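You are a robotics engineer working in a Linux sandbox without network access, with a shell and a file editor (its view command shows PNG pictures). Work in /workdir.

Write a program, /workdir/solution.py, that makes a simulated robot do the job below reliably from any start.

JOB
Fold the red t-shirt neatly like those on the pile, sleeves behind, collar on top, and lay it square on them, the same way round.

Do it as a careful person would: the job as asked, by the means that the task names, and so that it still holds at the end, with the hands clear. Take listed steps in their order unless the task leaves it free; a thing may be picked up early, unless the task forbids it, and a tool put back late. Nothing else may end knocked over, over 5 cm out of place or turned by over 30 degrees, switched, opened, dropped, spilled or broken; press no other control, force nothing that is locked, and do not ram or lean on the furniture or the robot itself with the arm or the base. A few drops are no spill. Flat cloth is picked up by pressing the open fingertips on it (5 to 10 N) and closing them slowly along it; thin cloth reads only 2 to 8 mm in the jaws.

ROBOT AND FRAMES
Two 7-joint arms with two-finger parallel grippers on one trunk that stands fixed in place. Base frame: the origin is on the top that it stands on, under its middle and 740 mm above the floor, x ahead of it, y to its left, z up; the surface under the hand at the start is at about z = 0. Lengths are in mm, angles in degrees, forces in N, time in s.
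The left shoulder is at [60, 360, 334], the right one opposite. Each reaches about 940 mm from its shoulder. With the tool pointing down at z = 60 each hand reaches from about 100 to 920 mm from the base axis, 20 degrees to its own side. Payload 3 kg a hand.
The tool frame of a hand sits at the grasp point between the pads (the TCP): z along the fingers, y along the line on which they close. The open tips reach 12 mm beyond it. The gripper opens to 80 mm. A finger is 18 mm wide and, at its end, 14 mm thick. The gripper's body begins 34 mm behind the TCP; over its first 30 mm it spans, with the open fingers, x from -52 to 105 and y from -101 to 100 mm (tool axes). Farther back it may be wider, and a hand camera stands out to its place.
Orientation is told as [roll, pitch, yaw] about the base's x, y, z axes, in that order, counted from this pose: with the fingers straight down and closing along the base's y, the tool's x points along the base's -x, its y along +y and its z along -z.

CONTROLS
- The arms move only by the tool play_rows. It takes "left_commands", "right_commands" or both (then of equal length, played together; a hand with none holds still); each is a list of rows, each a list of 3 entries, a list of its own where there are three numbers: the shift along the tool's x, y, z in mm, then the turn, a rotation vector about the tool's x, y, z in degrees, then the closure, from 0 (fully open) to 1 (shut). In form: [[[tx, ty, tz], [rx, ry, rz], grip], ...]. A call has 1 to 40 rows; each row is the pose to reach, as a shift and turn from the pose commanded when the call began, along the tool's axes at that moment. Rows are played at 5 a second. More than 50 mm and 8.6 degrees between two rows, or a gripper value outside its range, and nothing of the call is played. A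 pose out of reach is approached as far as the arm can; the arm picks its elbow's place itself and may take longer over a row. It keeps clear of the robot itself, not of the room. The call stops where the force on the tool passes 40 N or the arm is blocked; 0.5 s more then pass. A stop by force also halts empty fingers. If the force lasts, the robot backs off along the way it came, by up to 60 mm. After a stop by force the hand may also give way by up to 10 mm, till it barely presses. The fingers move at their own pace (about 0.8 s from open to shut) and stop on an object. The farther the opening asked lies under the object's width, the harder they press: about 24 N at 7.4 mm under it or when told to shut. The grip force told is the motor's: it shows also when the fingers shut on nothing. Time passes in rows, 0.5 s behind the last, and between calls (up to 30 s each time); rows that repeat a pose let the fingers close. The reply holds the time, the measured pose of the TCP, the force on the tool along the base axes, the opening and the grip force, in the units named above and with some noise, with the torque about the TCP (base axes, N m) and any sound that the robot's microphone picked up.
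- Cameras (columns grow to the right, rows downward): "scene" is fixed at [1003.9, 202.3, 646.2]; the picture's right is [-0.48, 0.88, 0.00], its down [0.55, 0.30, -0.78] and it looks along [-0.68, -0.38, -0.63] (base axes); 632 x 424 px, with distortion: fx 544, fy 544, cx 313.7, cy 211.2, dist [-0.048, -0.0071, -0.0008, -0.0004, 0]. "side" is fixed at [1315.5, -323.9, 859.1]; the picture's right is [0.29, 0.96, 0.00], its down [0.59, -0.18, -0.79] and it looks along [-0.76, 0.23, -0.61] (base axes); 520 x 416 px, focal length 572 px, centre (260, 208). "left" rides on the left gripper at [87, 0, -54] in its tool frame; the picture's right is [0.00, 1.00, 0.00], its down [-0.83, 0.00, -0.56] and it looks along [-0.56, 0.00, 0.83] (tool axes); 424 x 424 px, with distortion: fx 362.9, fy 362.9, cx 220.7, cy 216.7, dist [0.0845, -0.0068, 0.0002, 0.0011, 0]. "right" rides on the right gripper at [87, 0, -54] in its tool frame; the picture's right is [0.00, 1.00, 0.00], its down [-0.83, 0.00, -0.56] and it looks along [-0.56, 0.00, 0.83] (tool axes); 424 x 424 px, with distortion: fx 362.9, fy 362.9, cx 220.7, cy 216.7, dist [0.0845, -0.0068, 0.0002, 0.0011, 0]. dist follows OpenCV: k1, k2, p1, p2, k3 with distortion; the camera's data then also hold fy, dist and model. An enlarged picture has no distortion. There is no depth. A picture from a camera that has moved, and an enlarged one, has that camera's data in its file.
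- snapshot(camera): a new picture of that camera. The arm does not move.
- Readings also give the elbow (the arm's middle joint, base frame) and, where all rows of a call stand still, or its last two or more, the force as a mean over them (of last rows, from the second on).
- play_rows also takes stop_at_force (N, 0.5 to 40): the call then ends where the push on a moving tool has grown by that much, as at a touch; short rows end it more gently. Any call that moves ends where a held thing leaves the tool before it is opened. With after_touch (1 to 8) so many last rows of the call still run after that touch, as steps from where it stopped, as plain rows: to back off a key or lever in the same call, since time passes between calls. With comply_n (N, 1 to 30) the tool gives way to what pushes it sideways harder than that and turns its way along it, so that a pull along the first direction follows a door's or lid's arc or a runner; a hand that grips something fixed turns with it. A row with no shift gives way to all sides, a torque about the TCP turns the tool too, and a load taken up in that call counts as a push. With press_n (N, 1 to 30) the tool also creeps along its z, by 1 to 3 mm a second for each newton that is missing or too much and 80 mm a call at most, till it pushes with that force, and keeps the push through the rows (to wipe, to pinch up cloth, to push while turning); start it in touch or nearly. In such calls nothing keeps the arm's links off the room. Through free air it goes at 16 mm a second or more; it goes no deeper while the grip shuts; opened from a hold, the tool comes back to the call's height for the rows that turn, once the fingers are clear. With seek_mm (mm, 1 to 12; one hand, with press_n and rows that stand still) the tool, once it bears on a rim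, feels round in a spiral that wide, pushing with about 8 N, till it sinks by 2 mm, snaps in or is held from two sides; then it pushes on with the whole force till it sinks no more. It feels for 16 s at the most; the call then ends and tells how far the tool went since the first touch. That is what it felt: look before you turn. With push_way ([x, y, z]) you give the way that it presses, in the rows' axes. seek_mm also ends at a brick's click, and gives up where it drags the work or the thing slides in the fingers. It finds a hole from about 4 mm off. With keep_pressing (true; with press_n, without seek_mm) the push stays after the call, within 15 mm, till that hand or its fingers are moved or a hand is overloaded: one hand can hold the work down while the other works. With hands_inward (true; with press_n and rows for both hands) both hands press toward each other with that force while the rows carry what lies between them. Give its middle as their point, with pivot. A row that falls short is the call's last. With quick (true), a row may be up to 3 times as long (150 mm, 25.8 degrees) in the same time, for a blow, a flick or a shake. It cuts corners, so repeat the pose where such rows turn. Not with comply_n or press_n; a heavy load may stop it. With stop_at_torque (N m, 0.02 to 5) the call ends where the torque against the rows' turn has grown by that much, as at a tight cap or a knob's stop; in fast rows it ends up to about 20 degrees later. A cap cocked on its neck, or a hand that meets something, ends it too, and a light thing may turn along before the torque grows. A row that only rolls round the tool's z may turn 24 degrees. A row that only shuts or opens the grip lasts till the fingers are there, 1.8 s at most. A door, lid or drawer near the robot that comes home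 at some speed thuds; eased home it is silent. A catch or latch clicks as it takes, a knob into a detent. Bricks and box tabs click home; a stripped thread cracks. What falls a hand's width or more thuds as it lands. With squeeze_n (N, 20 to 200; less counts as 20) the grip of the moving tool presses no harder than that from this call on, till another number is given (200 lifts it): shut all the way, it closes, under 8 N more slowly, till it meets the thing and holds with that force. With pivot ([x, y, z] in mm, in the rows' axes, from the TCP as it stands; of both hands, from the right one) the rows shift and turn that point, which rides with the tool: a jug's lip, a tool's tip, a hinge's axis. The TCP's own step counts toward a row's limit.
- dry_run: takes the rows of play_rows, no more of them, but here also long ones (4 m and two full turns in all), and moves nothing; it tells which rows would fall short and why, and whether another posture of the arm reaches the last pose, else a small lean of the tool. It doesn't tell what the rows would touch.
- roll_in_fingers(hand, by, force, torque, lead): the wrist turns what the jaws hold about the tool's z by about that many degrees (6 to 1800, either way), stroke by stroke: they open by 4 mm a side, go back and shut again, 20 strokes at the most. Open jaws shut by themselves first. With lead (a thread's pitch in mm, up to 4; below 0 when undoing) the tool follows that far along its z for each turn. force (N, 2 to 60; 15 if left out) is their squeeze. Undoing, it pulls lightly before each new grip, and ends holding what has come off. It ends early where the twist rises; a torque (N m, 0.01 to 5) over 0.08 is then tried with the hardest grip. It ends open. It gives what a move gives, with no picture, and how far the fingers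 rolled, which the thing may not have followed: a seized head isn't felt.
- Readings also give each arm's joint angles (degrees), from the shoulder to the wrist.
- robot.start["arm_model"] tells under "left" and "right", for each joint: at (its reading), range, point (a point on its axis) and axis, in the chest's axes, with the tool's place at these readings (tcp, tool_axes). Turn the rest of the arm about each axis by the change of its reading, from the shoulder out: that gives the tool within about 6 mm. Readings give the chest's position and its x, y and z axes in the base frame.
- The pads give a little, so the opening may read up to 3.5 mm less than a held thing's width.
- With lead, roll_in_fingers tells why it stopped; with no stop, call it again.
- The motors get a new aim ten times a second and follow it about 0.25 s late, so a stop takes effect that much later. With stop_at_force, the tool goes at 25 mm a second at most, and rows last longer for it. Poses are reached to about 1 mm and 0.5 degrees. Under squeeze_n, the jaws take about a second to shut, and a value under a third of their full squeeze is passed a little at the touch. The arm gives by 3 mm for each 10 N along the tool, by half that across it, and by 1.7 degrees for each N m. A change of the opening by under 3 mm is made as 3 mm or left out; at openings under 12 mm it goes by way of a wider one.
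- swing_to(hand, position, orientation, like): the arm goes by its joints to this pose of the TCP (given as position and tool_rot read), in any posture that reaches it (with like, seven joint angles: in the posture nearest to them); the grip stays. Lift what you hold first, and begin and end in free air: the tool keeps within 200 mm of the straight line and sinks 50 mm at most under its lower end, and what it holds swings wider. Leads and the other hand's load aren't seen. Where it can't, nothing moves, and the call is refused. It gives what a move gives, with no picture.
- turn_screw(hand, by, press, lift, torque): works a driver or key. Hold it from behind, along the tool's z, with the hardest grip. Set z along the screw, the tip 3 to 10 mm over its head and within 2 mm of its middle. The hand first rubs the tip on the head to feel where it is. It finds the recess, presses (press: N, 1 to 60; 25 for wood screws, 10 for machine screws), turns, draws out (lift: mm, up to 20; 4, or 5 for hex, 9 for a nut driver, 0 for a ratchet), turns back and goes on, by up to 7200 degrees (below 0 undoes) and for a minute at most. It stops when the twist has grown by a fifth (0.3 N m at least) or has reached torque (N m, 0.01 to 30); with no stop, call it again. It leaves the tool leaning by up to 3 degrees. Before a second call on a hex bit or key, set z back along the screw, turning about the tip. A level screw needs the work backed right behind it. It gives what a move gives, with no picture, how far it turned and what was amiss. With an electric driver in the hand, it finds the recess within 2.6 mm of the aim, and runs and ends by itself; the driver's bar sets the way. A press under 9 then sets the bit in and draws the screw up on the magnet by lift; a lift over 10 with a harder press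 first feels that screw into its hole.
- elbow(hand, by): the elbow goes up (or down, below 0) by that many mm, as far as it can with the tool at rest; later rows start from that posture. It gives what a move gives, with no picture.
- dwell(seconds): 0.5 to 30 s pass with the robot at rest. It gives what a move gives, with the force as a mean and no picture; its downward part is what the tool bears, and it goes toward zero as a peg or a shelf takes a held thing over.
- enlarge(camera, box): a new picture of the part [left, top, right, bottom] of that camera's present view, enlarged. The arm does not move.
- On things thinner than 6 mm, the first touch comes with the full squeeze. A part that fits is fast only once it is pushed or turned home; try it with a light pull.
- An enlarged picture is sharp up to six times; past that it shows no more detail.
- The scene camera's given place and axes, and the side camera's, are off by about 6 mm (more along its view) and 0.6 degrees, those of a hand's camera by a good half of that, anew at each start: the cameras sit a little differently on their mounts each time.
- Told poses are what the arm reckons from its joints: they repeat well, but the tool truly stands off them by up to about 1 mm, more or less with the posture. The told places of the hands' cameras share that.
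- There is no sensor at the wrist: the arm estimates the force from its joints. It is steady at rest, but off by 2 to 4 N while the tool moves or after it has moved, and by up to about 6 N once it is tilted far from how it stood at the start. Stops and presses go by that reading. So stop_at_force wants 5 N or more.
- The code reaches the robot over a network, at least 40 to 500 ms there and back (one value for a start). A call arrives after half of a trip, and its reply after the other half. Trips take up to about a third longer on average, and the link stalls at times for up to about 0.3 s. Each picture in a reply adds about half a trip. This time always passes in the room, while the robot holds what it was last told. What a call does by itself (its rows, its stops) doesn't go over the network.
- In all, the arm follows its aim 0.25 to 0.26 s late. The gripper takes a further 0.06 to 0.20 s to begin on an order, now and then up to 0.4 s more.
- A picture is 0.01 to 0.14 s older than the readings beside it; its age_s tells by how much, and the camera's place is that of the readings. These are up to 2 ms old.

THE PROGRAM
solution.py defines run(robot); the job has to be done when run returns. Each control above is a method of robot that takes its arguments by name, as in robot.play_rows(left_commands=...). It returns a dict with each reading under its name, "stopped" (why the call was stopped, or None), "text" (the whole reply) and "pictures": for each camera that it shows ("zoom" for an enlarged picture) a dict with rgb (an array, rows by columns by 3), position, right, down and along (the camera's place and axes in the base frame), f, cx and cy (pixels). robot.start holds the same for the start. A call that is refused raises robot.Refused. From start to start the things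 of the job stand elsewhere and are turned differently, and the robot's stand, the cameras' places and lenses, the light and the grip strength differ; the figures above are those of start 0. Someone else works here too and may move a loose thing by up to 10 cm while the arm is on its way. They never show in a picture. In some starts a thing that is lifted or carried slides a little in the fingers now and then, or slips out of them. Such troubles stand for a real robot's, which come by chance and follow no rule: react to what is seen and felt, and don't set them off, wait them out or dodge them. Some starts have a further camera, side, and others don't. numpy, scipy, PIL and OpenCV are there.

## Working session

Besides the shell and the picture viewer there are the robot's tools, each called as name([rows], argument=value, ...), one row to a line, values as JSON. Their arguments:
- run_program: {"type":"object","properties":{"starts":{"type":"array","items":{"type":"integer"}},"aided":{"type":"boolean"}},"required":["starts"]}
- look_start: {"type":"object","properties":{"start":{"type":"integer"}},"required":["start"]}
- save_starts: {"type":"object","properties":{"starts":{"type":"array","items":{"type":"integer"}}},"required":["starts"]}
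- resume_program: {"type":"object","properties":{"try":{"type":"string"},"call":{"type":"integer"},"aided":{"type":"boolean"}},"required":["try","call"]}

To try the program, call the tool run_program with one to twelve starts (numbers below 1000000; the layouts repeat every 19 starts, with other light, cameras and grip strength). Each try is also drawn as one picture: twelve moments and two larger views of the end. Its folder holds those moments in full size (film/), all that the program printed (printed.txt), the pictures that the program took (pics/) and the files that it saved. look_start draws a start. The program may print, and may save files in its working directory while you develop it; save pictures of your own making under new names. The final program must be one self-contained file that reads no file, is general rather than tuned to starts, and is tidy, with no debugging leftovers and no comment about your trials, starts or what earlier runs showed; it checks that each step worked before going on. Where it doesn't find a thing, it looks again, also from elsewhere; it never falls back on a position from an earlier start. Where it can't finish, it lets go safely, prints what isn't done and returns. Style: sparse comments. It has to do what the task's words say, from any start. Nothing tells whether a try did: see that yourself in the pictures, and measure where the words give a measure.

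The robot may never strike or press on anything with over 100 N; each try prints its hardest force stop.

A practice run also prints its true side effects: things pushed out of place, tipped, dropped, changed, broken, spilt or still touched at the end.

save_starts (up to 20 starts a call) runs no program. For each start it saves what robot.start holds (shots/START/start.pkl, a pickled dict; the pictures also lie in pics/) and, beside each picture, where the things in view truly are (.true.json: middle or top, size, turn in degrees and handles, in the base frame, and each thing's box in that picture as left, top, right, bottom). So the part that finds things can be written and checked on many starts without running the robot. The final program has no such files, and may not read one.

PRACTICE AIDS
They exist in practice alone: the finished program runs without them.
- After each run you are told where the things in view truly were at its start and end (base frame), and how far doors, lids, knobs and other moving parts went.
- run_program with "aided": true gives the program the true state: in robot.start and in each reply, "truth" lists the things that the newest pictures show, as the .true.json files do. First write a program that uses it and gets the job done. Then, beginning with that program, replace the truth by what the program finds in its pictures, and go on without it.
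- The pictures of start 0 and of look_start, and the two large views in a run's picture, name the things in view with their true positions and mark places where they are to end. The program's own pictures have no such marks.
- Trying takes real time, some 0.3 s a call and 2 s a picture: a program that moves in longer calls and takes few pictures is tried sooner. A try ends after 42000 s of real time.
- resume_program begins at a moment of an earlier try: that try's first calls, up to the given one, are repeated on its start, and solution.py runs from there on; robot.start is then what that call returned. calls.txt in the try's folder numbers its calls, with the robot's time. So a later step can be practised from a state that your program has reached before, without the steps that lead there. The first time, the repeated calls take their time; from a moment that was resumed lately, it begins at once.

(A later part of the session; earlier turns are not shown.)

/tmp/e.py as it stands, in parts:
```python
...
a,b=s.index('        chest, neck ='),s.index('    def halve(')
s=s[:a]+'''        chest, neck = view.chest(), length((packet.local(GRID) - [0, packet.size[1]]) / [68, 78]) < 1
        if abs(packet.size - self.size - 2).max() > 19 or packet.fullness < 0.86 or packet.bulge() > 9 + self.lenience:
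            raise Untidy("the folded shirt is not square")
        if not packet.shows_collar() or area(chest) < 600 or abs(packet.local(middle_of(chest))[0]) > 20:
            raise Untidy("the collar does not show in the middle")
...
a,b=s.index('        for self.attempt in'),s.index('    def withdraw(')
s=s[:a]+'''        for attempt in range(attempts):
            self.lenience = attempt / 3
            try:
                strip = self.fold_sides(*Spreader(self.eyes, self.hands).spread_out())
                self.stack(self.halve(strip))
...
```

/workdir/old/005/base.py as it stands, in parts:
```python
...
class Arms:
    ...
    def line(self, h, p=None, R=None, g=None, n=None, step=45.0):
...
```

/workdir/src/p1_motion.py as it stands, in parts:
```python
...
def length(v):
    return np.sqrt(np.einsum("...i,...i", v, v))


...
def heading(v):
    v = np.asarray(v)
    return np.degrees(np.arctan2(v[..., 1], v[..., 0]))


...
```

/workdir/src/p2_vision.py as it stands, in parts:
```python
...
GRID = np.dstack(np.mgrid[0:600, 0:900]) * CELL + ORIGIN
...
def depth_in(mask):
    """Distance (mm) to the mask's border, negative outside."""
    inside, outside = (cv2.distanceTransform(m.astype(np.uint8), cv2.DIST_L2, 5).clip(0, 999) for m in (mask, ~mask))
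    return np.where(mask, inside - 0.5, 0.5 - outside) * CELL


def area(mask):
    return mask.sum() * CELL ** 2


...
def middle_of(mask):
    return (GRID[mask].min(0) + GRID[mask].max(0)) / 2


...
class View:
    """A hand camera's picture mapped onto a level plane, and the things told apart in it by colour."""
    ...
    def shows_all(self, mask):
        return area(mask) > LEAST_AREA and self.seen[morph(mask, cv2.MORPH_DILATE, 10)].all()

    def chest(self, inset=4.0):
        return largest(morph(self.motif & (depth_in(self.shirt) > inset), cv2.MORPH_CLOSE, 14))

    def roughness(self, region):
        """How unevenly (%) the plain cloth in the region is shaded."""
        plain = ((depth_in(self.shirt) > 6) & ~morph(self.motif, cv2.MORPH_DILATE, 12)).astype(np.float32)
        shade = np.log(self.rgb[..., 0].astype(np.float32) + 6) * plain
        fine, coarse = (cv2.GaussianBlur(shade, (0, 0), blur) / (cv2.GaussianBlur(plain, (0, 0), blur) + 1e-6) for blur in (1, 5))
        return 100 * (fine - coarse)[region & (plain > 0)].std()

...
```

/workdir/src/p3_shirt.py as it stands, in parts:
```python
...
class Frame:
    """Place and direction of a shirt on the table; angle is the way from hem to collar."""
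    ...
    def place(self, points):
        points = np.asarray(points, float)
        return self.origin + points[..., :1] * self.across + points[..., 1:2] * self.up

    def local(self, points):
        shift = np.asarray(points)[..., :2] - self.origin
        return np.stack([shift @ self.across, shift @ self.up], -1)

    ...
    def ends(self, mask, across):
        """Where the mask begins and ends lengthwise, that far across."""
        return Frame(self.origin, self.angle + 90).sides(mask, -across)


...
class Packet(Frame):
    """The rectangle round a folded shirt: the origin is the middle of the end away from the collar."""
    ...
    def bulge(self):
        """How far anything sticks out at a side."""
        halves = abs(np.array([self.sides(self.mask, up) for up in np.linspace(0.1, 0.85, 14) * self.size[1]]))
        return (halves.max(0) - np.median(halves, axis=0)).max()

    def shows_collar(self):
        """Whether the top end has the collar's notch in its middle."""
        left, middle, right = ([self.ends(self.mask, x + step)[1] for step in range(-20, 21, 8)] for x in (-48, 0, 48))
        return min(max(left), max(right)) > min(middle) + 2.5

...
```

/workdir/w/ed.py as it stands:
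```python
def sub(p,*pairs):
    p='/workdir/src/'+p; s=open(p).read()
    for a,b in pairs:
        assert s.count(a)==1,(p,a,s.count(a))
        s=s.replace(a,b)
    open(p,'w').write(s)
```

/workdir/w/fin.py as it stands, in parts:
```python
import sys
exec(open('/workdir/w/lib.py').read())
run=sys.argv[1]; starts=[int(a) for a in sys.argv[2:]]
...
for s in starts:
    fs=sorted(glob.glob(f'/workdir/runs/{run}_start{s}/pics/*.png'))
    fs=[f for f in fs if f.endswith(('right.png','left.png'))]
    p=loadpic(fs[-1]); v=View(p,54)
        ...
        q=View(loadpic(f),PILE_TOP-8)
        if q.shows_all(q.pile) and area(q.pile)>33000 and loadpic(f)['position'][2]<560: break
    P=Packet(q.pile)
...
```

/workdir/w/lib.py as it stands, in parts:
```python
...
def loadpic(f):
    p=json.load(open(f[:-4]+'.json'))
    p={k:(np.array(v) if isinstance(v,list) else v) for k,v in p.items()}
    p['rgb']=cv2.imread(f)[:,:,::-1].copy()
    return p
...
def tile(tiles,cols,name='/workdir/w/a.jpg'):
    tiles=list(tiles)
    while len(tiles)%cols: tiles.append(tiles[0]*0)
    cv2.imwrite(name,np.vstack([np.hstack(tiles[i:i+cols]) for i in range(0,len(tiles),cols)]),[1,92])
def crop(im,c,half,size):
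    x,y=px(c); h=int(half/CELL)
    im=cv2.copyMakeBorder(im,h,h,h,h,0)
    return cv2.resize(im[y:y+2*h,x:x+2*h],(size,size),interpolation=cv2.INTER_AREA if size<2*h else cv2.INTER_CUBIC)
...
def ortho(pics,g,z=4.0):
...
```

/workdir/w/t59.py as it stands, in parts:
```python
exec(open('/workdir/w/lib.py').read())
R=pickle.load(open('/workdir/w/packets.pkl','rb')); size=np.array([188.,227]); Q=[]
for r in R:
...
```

View /workdir/w/a.jpg

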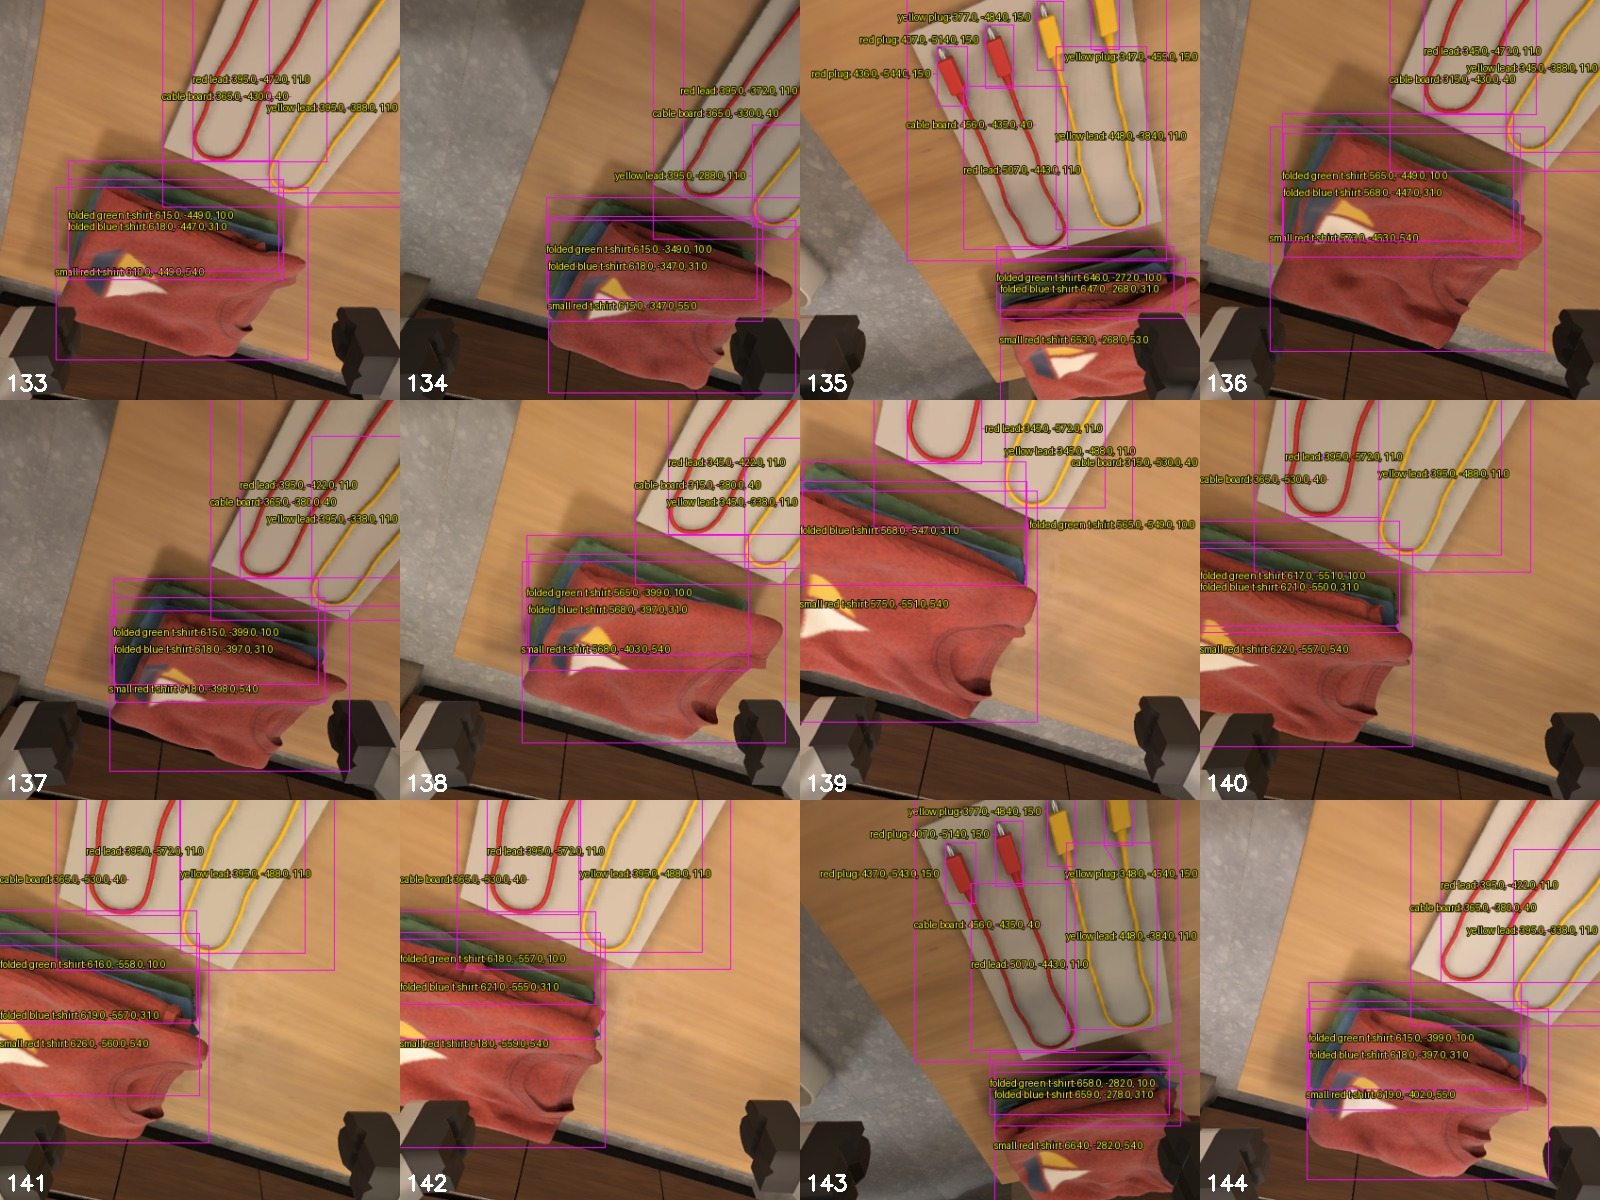

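```bash
cd /workdir; ls runs | sed 's/_start.*//' | uniq -c | tail -12; grep -h -v -E "play_rows$|snapshot$" runs/030_start138/calls.txt | head
```

```text
      1 019
      1 020
      1 021
      1 022
      1 023
      1 024
     12 025
     12 026
     12 027
     12 028
     12 029
     12 030
65 161.3 s elbow
74 186.0 s elbow
87 215.8 s elbow
118 296.6 s elbow
119 297.6 s elbow
222 550.8 s elbow
243 602.2 s elbow
251 623.4 s elbow
255 633.6 s swing_to
```

```bash
cd /workdir; cat > w/story.py <<'E'
import sys
exec(open('/workdir/w/lib.py').read())
run=sys.argv[1]; T=[]
for s in sys.argv[2:]:
    fs=sorted(glob.glob(f'/workdir/runs/{run}_start{s}/pics/*.png'))
    for f in [f for f in fs if f.endswith(('right.png','left.png'))][9:]:
        p=loadpic(f); v=View(p,8)
        if area(v.shirt)<8000 or not v.shows_all(v.shirt): continue
        im=crop(v.rgb[:,:,::-1].copy(),middle_of(v.shirt),290,160)
        cv2.putText(im,s+':'+f.split('/')[-1][:3],(2,12),0,0.4,(255,255,255),1); T.append(im)
    while len(T)%10: T.append(T[0]*0)
tile(T,10)
E
python3 w/story.py 030 134 135 138
```

```text
(no output)
```

View /workdir/w/a.jpg

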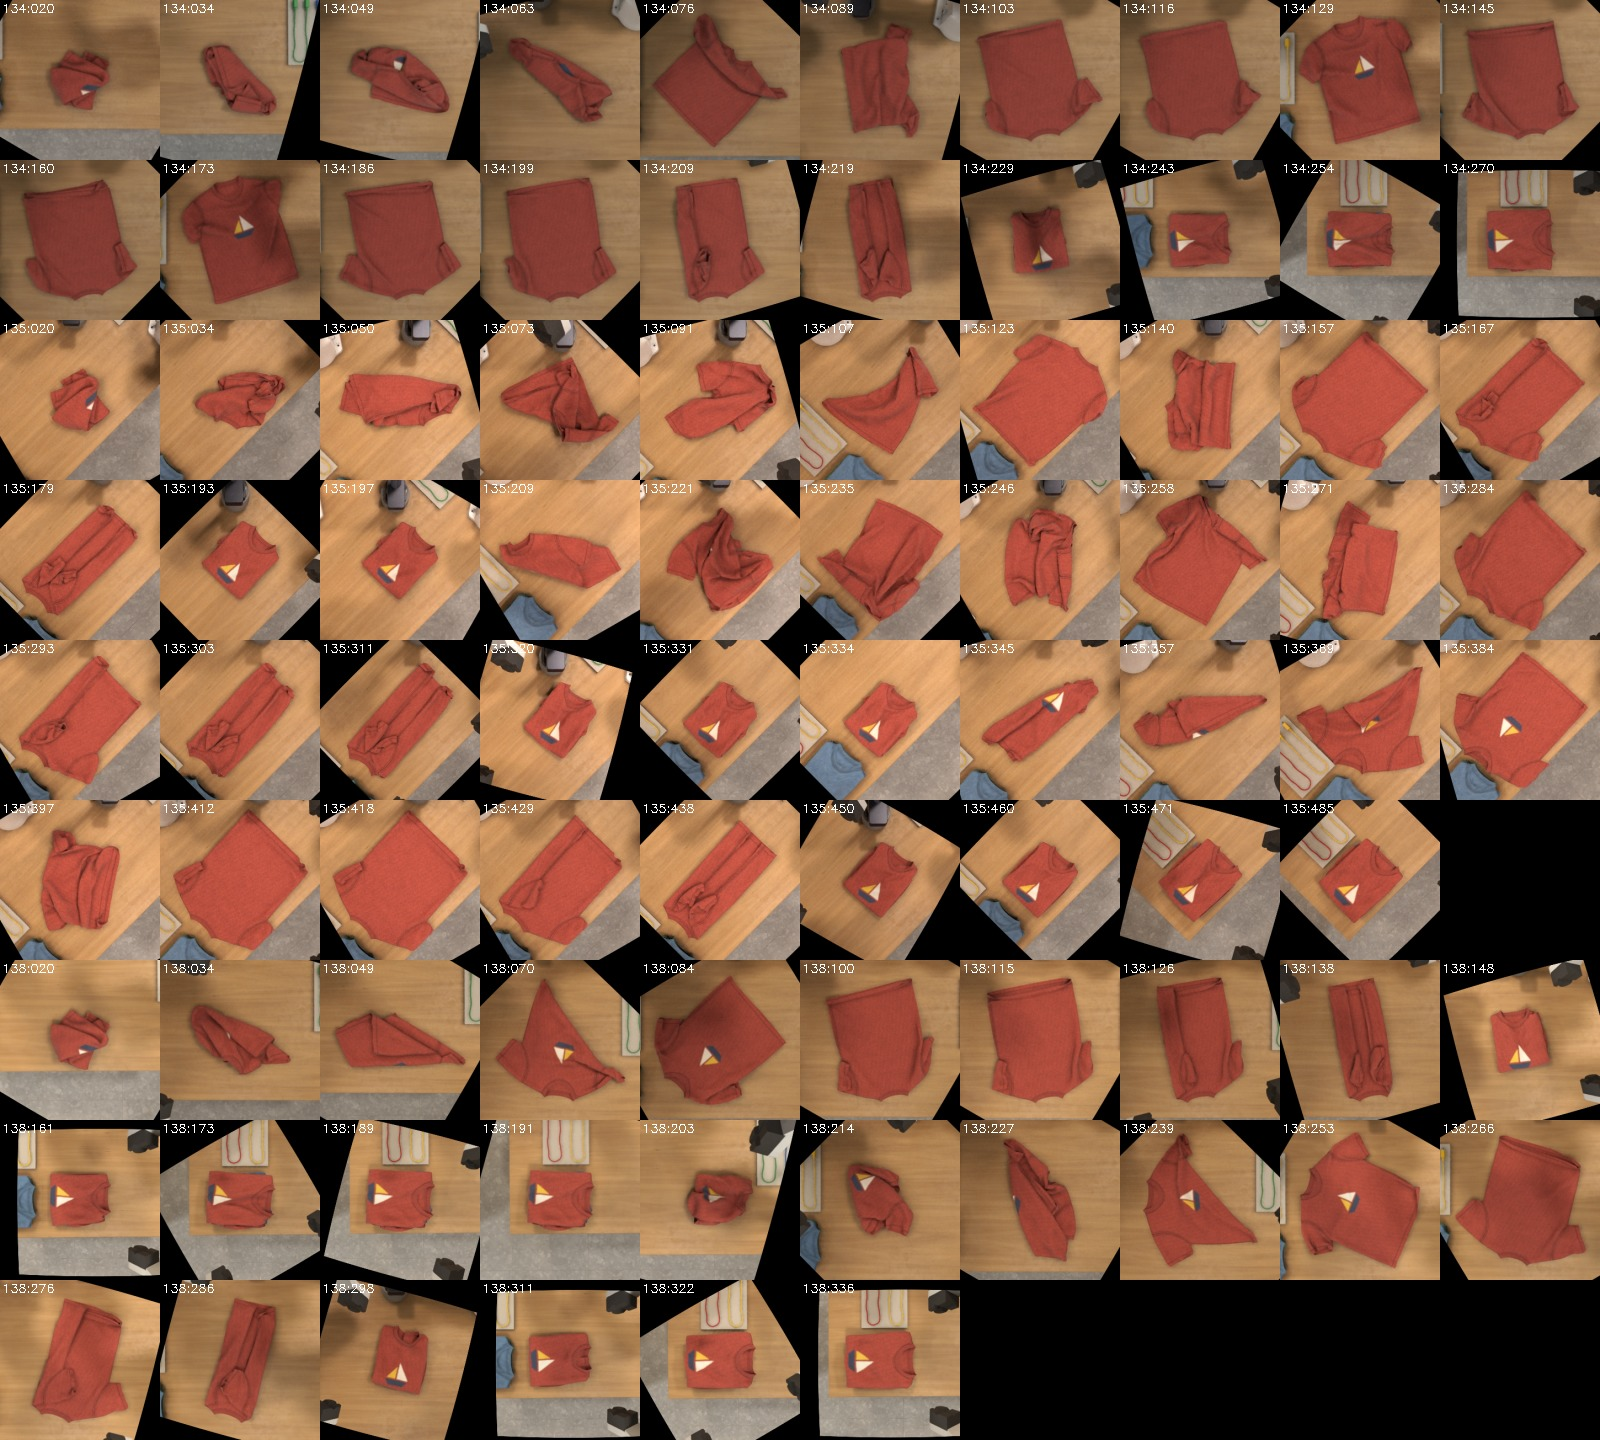

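```bash
cd /workdir
cat > w/t65.py <<'E'
import sys,os
exec(open('/workdir/w/lib.py').read())
out=[]
for d in sorted(glob.glob('/workdir/runs/030_start*')+glob.glob('/workdir/runs/027_start*')):
    fs=[f for f in sorted(glob.glob(d+'/pics/*.png')) if f.endswith(('right.png','left.png'))][9:]
    for f in fs:
        p=loadpic(f)
        if p['position'][2]>560: continue
        v=View(p,12)
        if not v.shows_all(v.shirt) or area(v.chest())<800: continue
        onpile=length(middle_of(v.shirt)-[610,-430])<200 and area(View(p,34).pile)<12000 and middle_of(v.shirt)[1]<-200
        if onpile: v=View(p,54)
        k=Packet(v.shirt,heading(GRID[v.shirt].mean(0)-GRID[v.chest()].mean(0)))
        if k.size[1]>275 or k.size[0]>250: continue
        out.append((d.split('/')[-1].replace('_start',':')+':'+f.split('/')[-1][:3],f,54 if onpile else 12))
pickle.dump(out,open('/workdir/w/packets.pkl','wb')); print(len(out))
E
python3 w/t65.py
cat > w/t66.py <<'E'
import sys,os
exec(open('/workdir/w/lib.py').read())
def collar(self):
    across=np.arange(-88,89,4)
    top=np.array([self.ends(self.mask,x)[1] for x in across])
    notch=np.zeros(25); notch[[0,1,-2,-1]]=1/4; notch[5:-5]=-1/15
    depth=np.correlate(top,notch)
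    return across[12:-12][depth.argmax()],depth.max()
T=[]
L=pickle.load(open('/workdir/w/packets.pkl','rb'))
for name,f,z in L[int(sys.argv[1]):int(sys.argv[2])]:
    p=loadpic(f); v=View(p,z)
    k=Packet(v.shirt,heading(GRID[v.shirt].mean(0)-GRID[v.chest()].mean(0)))
    c,d=collar(k)
    g=Frame(k.middle,k.angle).place(np.dstack(np.meshgrid(np.linspace(-125,125,200),np.linspace(150,-125,220))))
    im=ortho([p],g,z)
    cv2.line(im,(int(100+c*.8),20),(int(100+c*.8),50),(0,255,0),1)
    cv2.putText(im,name+(' P' if z>20 else ''),(2,11),0,0.4,(255,255,255),1)
    cv2.putText(im,'c%d d%.1f %s f%.2f'%(c,d,'ok' if k.shows_collar() else 'NO',k.fullness),(2,214),0,0.45,(255,255,255),1)
    T.append(im)
tile(T,8)
E
python3 w/t66.py 0 56
```

```text
56
```

View /workdir/w/a.jpg

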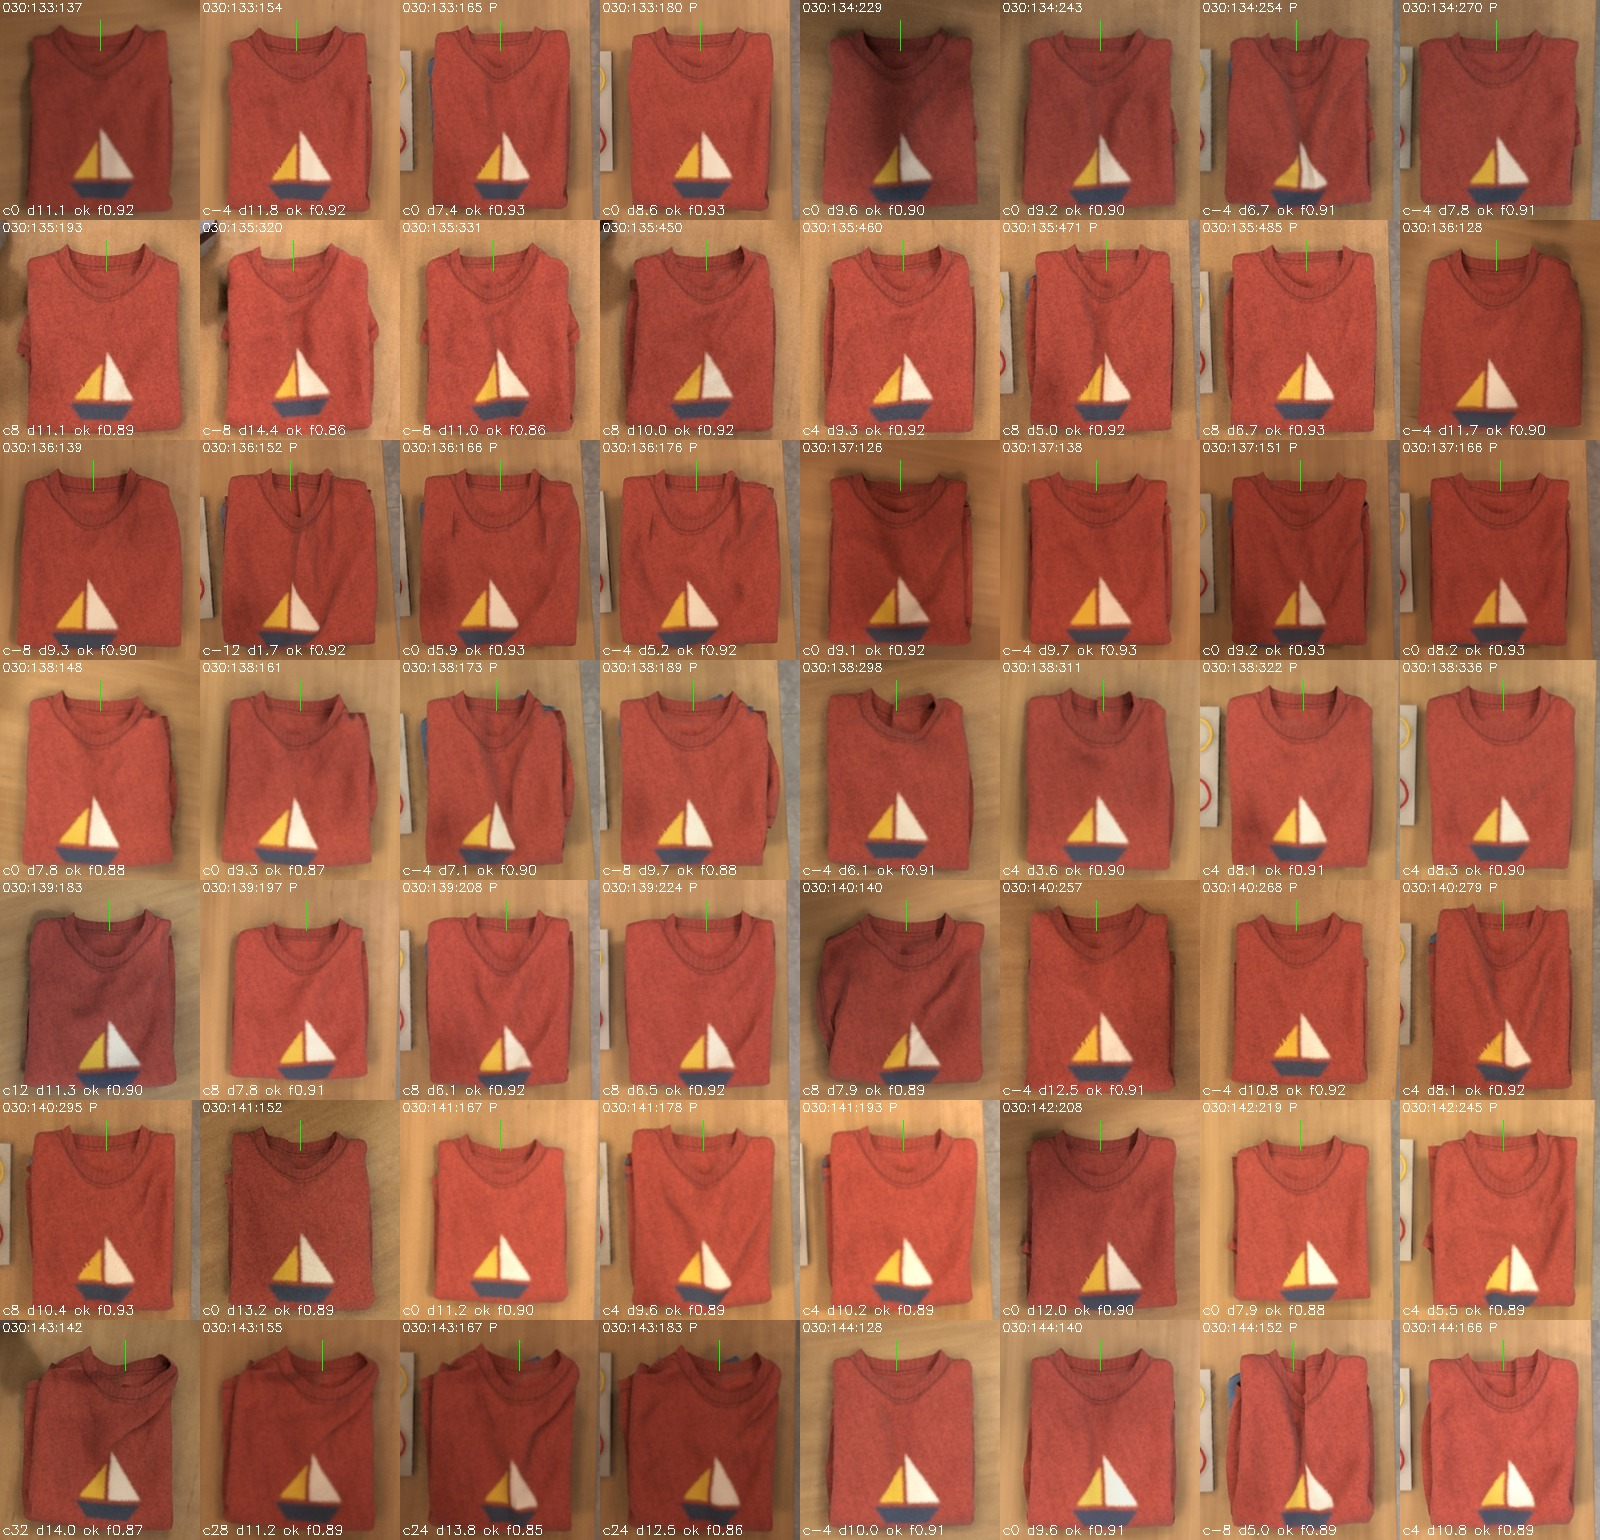

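```bash
cd /workdir; cat w/ed.py; grep -n "shows_collar" src/*.py; ls runs/027_start118 | head -8; cat w/t59.py | head -30
```

```text
def sub(p,*pairs):
    p='/workdir/src/'+p; s=open(p).read()
    for a,b in pairs:
        assert s.count(a)==1,(p,a,s.count(a))
        s=s.replace(a,b)
    open(p,'w').write(s)
src/dbg.py:101:        log('   measured', ri(p.middle), ri(p.angle), ri(p.size), round(p.fullness, 3), 'bulge', round(p.bulge()), p.shows_collar(), area(view.chest()), [ri(p.sides(view.shirt, y * p.size[1])) for y in (0.08, 0.35, 0.6, 0.85)])
src/p3_shirt.py:191:    def shows_collar(self):
src/p7_job.py:79:        if not packet.shows_collar() or area(chest) < 600 or abs(packet.local(middle_of(chest))[0]) > 20:
calls.txt
film.png
full.jsonl
log.txt
o01.pkl
o02.pkl
o03.pkl
o04.pkl
exec(open('/workdir/w/lib.py').read())
R=pickle.load(open('/workdir/w/packets.pkl','rb')); size=np.array([188.,227]); Q=[]
for r in R:
    v=View(r['pic'],r['level']); p=Packet(v.shirt,r['angle']); c=v.chest()
    ok=not(abs(p.size-size-2).max()>19 or p.fullness<.855 or p.bulge()>11 or not p.shows_collar() or area(c)<600 or abs(p.local(middle_of(c))[0])>20)
    plain=(depth_in(v.shirt)>6)&~morph(v.motif,cv2.MORPH_DILATE,12)
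    L=np.log(v.rgb[...,0].astype(np.float32)+6); w=plain.astype(np.float32)
    bl=lambda s: cv2.GaussianBlur(L*w,(0,0),s)/(cv2.GaussianBlur(w,(0,0),s)+1e-6)
    band=bl(1.0)-bl(5)
    loc=p.local(GRID); neck=length((loc-[0,p.size[1]])/[68,78])<1
    use=plain&~neck&(depth_in(v.shirt)>14)
    Q.append((band[use].std()*100,band[plain&neck].std()*100,ok,r))
Q=[q for q in Q if q[2] and (q[3]['last']==sys.argv[1] if sys.argv[1]!='pile' else q[3]['level']>20)]
Q.sort(key=lambda q:q[0]); T=[]
for a,b,ok,r in Q:
    im=r['im']; im=np.clip(im*(190/np.median(im[100:170,70:200,2])),0,255).astype(np.uint8); im=cv2.resize(im,(225,225),interpolation=cv2.INTER_AREA)
    cv2.putText(im,f"{r['tag']} {a:.1f} {b:.1f} z{r['top'] and int(r['top'])}",(2,12),0,.42,(0,0,0),1); T.append(im)
print(len(T)); tile(T,8)
```

```bash
cd /workdir; cp w/packets.pkl w/packets030.pkl; sed -i 's/packets.pkl/packets030.pkl/' w/t65.py w/t66.py; cat w/t58.py | head -24
python3 - <<'E'
import sys; sys.path.insert(0,'/workdir/w')
from ed import sub
sub('p3_shirt.py',('''    def shows_collar(self):
        """Whether the top end has the collar's notch in its middle."""
        left, middle, right = ([self.ends(self.mask, x + step)[1] for step in range(-20, 21, 8)] for x in (-48, 0, 48))
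        return min(max(left), max(right)) > min(middle) + 2.5
''','''    def collar_offset(self):
        """How far the collar's notch in the top end lies off the middle; infinite if there is none."""
        across = np.arange(-88, 89, 4)
        top = np.array([self.ends(self.mask, x)[1] for x in across])
        peaks = ndimage.maximum_filter1d(top, 5)
        depths = (peaks[:-24] + peaks[24:]) / 2 - ndimage.uniform_filter1d(top, 15)[12:-12]
        return abs(across[12 + depths.argmax()]) if depths.max() > 2.5 else np.inf
'''))
E
```

```text
exec(open('/workdir/w/lib.py').read())
import ast
R=[]
for run in sys.argv[1:]:
  for d in sorted(glob.glob(f'/workdir/runs/{run}_*')):
    s=d.split('start')[-1]; last=''
    for l in open(d+'/log.txt'):
        if l.startswith('== look'): k=int(l.split()[2])
        if l.startswith('>>'): last=l.split()[2] if 'carry' in l else 'slide'
        m=re.match(r'   measured \[.*?\] (-?\d+) (\[.*?\])',l)
        if m and ast.literal_eval(m[2])[1]<280:
            o=look(run,s,k); v=View(o['pic'],o['level']); p=Packet(v.shirt,float(m[1]))
            y,x=np.mgrid[135:-135:-1,-135:135:1]; g=Frame(p.middle,p.angle).place(np.dstack([x,y]))
            R.append(dict(tag=f'{run}/{s}:{k}',last=last,level=o['level'],top=o['truth']['top_z'] if o['truth'] else None,im=ortho([o['pic']],g,o['level']),pic=o['pic'],angle=float(m[1])))
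pickle.dump(R,open('/workdir/w/packets.pkl','wb')); print(len(R))
```

```bash
cd /workdir; python3 w/t58.py 025 026 027 028 029; cat > w/t67.py <<'E'
exec(open('/workdir/w/lib.py').read())
def old(self):
    left, middle, right = ([self.ends(self.mask, x + step)[1] for step in range(-20, 21, 8)] for x in (-48, 0, 48))
    return min(max(left), max(right)) > min(middle) + 2.5
def A(self):
    across=np.arange(-88,89,4)
    top=np.array([self.ends(self.mask,x)[1] for x in across])
    notch=np.zeros(25); notch[[0,1,-2,-1]]=1/4; notch[5:-5]=-1/15
    depth=np.correlate(top,notch)
    return across[12:-12][depth.argmax()],depth.max()
def B(self):
    across=np.arange(-88,89,4)
    top=np.array([self.ends(self.mask,x)[1] for x in across])
    w=np.lib.stride_tricks.sliding_window_view(top,27)
    w=w-np.polyfit(across,top,1)[0]*across[:27]*0
    d=np.minimum(w[:,:4].max(1)-w[:,6:13].mean(1),w[:,-4:].max(1)-w[:,14:21].mean(1))
    return across[13:-13][d.argmax()],d.max()
R=pickle.load(open('/workdir/w/packets.pkl','rb')); size=np.array([188.,227]); T=[]; n=0
for r in R:
    v=View(r['pic'],r['level']); p=Packet(v.shirt,r['angle']); c=v.chest()
    if abs(p.size-size-2).max()>19 or p.fullness<.86 or p.bulge()>10 or area(c)<600: continue
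    n+=1
    cx=p.local(middle_of(c))[0]; o=old(p) and abs(cx)<=20
    a=A(p); b=B(p); cur=p.collar_offset()
    oks=[o,abs(a[0])<=16 and a[1]>2.5,abs(b[0])<=16 and b[1]>2.5,cur<=16]
    if not all(oks):
        im=r['im']; im=np.clip(im*(190/np.median(im[100:170,70:200,2])),0,255).astype(np.uint8)
        cv2.putText(im,r['tag']+' '+''.join('-+'[int(x)] for x in oks),(2,12),0,.5,(0,0,0),1)
        cv2.putText(im,'cx%d A%d %.1f B%d %.1f C%.0f'%(cx,*a,*b,cur),(2,265),0,.45,(255,255,255),1); T.append(im)
print(n,len(T)); tile(T,6)
E
python3 w/t67.py
```

```text
129
103 21
```

View /workdir/w/a.jpg

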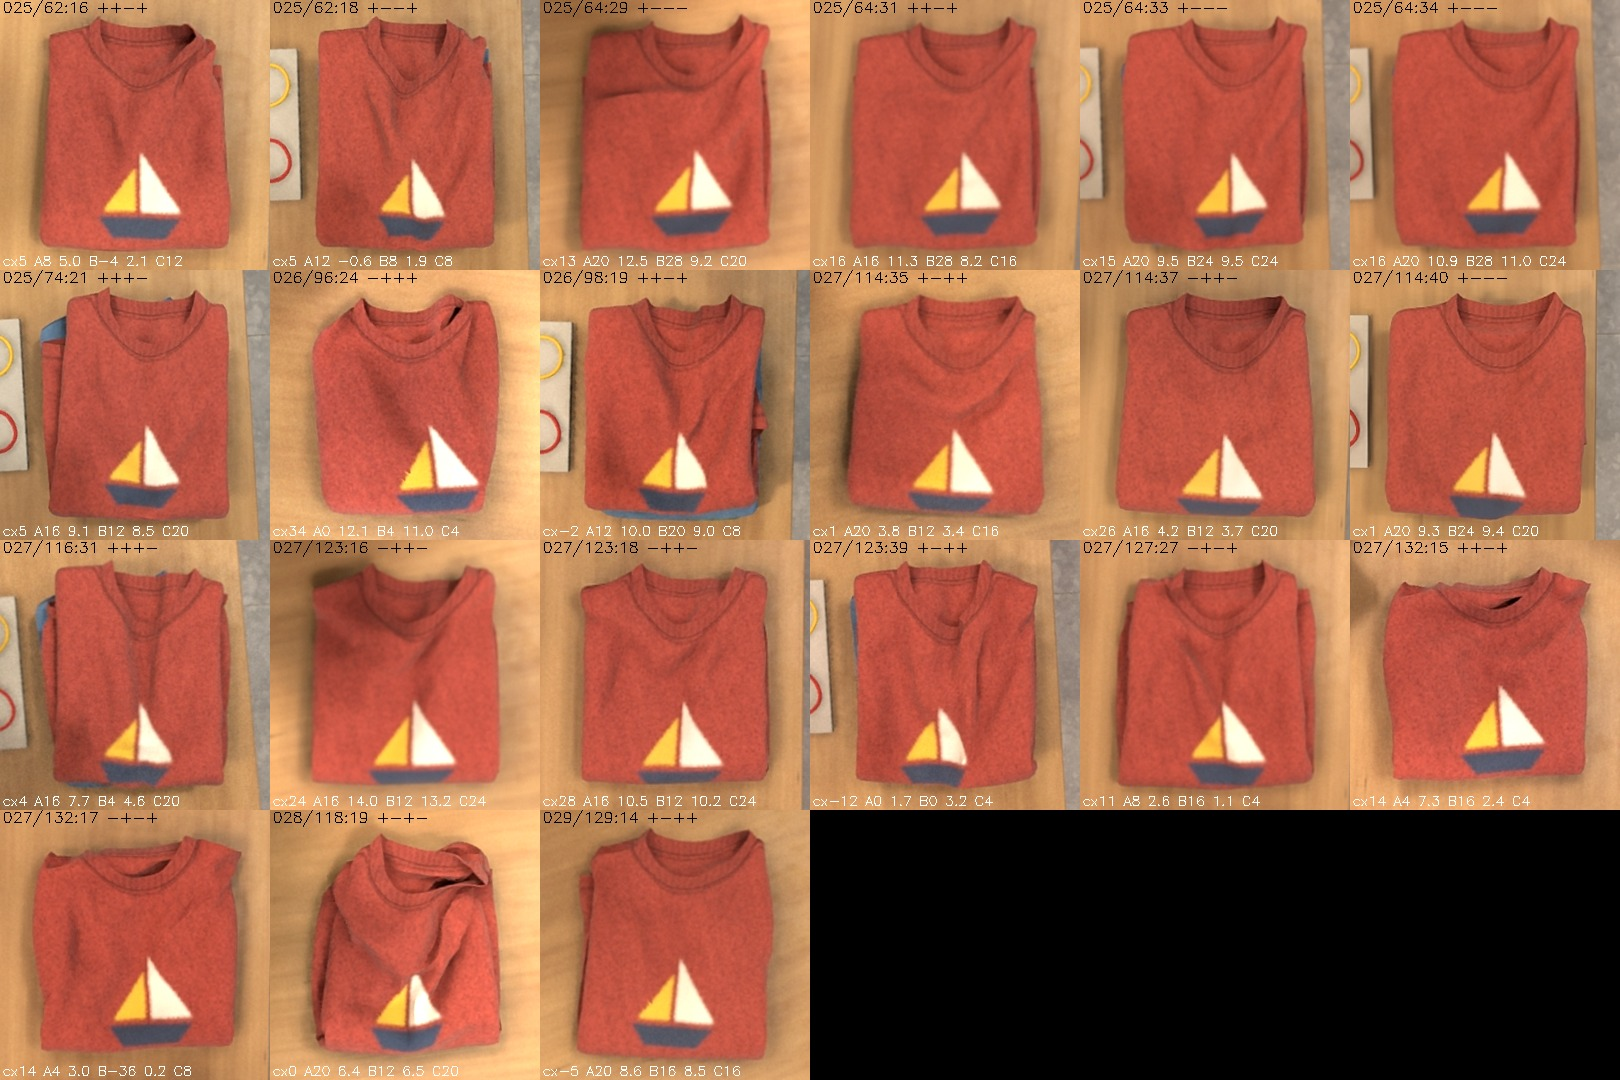

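```bash
cd /workdir; python3 - <<'E'
import sys; sys.path.insert(0,'/workdir/w')
from ed import sub
sub('p3_shirt.py',('''        top = np.array([self.ends(self.mask, x)[1] for x in across])
        peaks = ndimage.maximum_filter1d(top, 5)
        depths = (peaks[:-24] + peaks[24:]) / 2 - ndimage.uniform_filter1d(top, 15)[12:-12]
        return abs(across[12 + depths.argmax()]) if depths.max() > 2.5 else np.inf
''','''        tops = np.lib.stride_tricks.sliding_window_view([self.ends(self.mask, x)[1] for x in across], 25)
        rises = np.array([top[:, :3].max(1) - top[:, 5:13].mean(1) for top in (tops, tops[:, ::-1])])
        best = (tops[:, [0, 1, -2, -1]].mean(1) - tops[:, 5:-5].mean(1)).argmax()
        return abs(across[12 + best]) if rises[:, best].min() > 1.5 else np.inf
'''))
E
cat > w/t68.py <<'E'
exec(open('/workdir/w/lib.py').read())
def old(self):
    left, middle, right = ([self.ends(self.mask, x + step)[1] for step in range(-20, 21, 8)] for x in (-48, 0, 48))
    return min(max(left), max(right)) > min(middle) + 2.5
R=pickle.load(open('/workdir/w/packets.pkl','rb')); size=np.array([188.,227]); T=[]; n=0
for name,f,z in pickle.load(open('/workdir/w/packets030.pkl','rb')):
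    p=loadpic(f); v=View(p,z); k=Packet(v.shirt,heading(GRID[v.shirt].mean(0)-GRID[v.chest()].mean(0)))
    y,x=np.mgrid[135:-135:-1,-135:135:1]; g=Frame(k.middle,k.angle).place(np.dstack([x,y]))
    R.append(dict(tag=name,pic=p,level=z,angle=k.angle,im=ortho([p],g,z)))
for r in R:
    v=View(r['pic'],r['level']); p=Packet(v.shirt,r['angle']); c=v.chest()
    if abs(p.size-size-2).max()>19 or p.fullness<.855 or p.bulge()>10 or area(c)<600: continue
    n+=1
    cx=p.local(middle_of(c))[0]; cur=p.collar_offset()
    neck=length((p.local(GRID)-[0,p.size[1]])/[68,78])<1
    oks=[old(p) and abs(cx)<=20,cur<=16]
    if not all(oks):
        im=r['im']; im=np.clip(im*(190/np.median(im[100:170,70:200,2])),0,255).astype(np.uint8)
        cv2.putText(im,r['tag']+' '+''.join('-+'[int(x)] for x in oks),(2,12),0,.5,(0,0,0),1)
        cv2.putText(im,'cx%d C%.0f r %.1f %.1f'%(cx,cur,v.roughness(~neck&(depth_in(v.shirt)>14)),v.roughness(neck)),(2,265),0,.45,(255,255,255),1); T.append(im)
print(n,len(T)); tile(T,6)
E
python3 w/t68.py
```

```text
152 24
```

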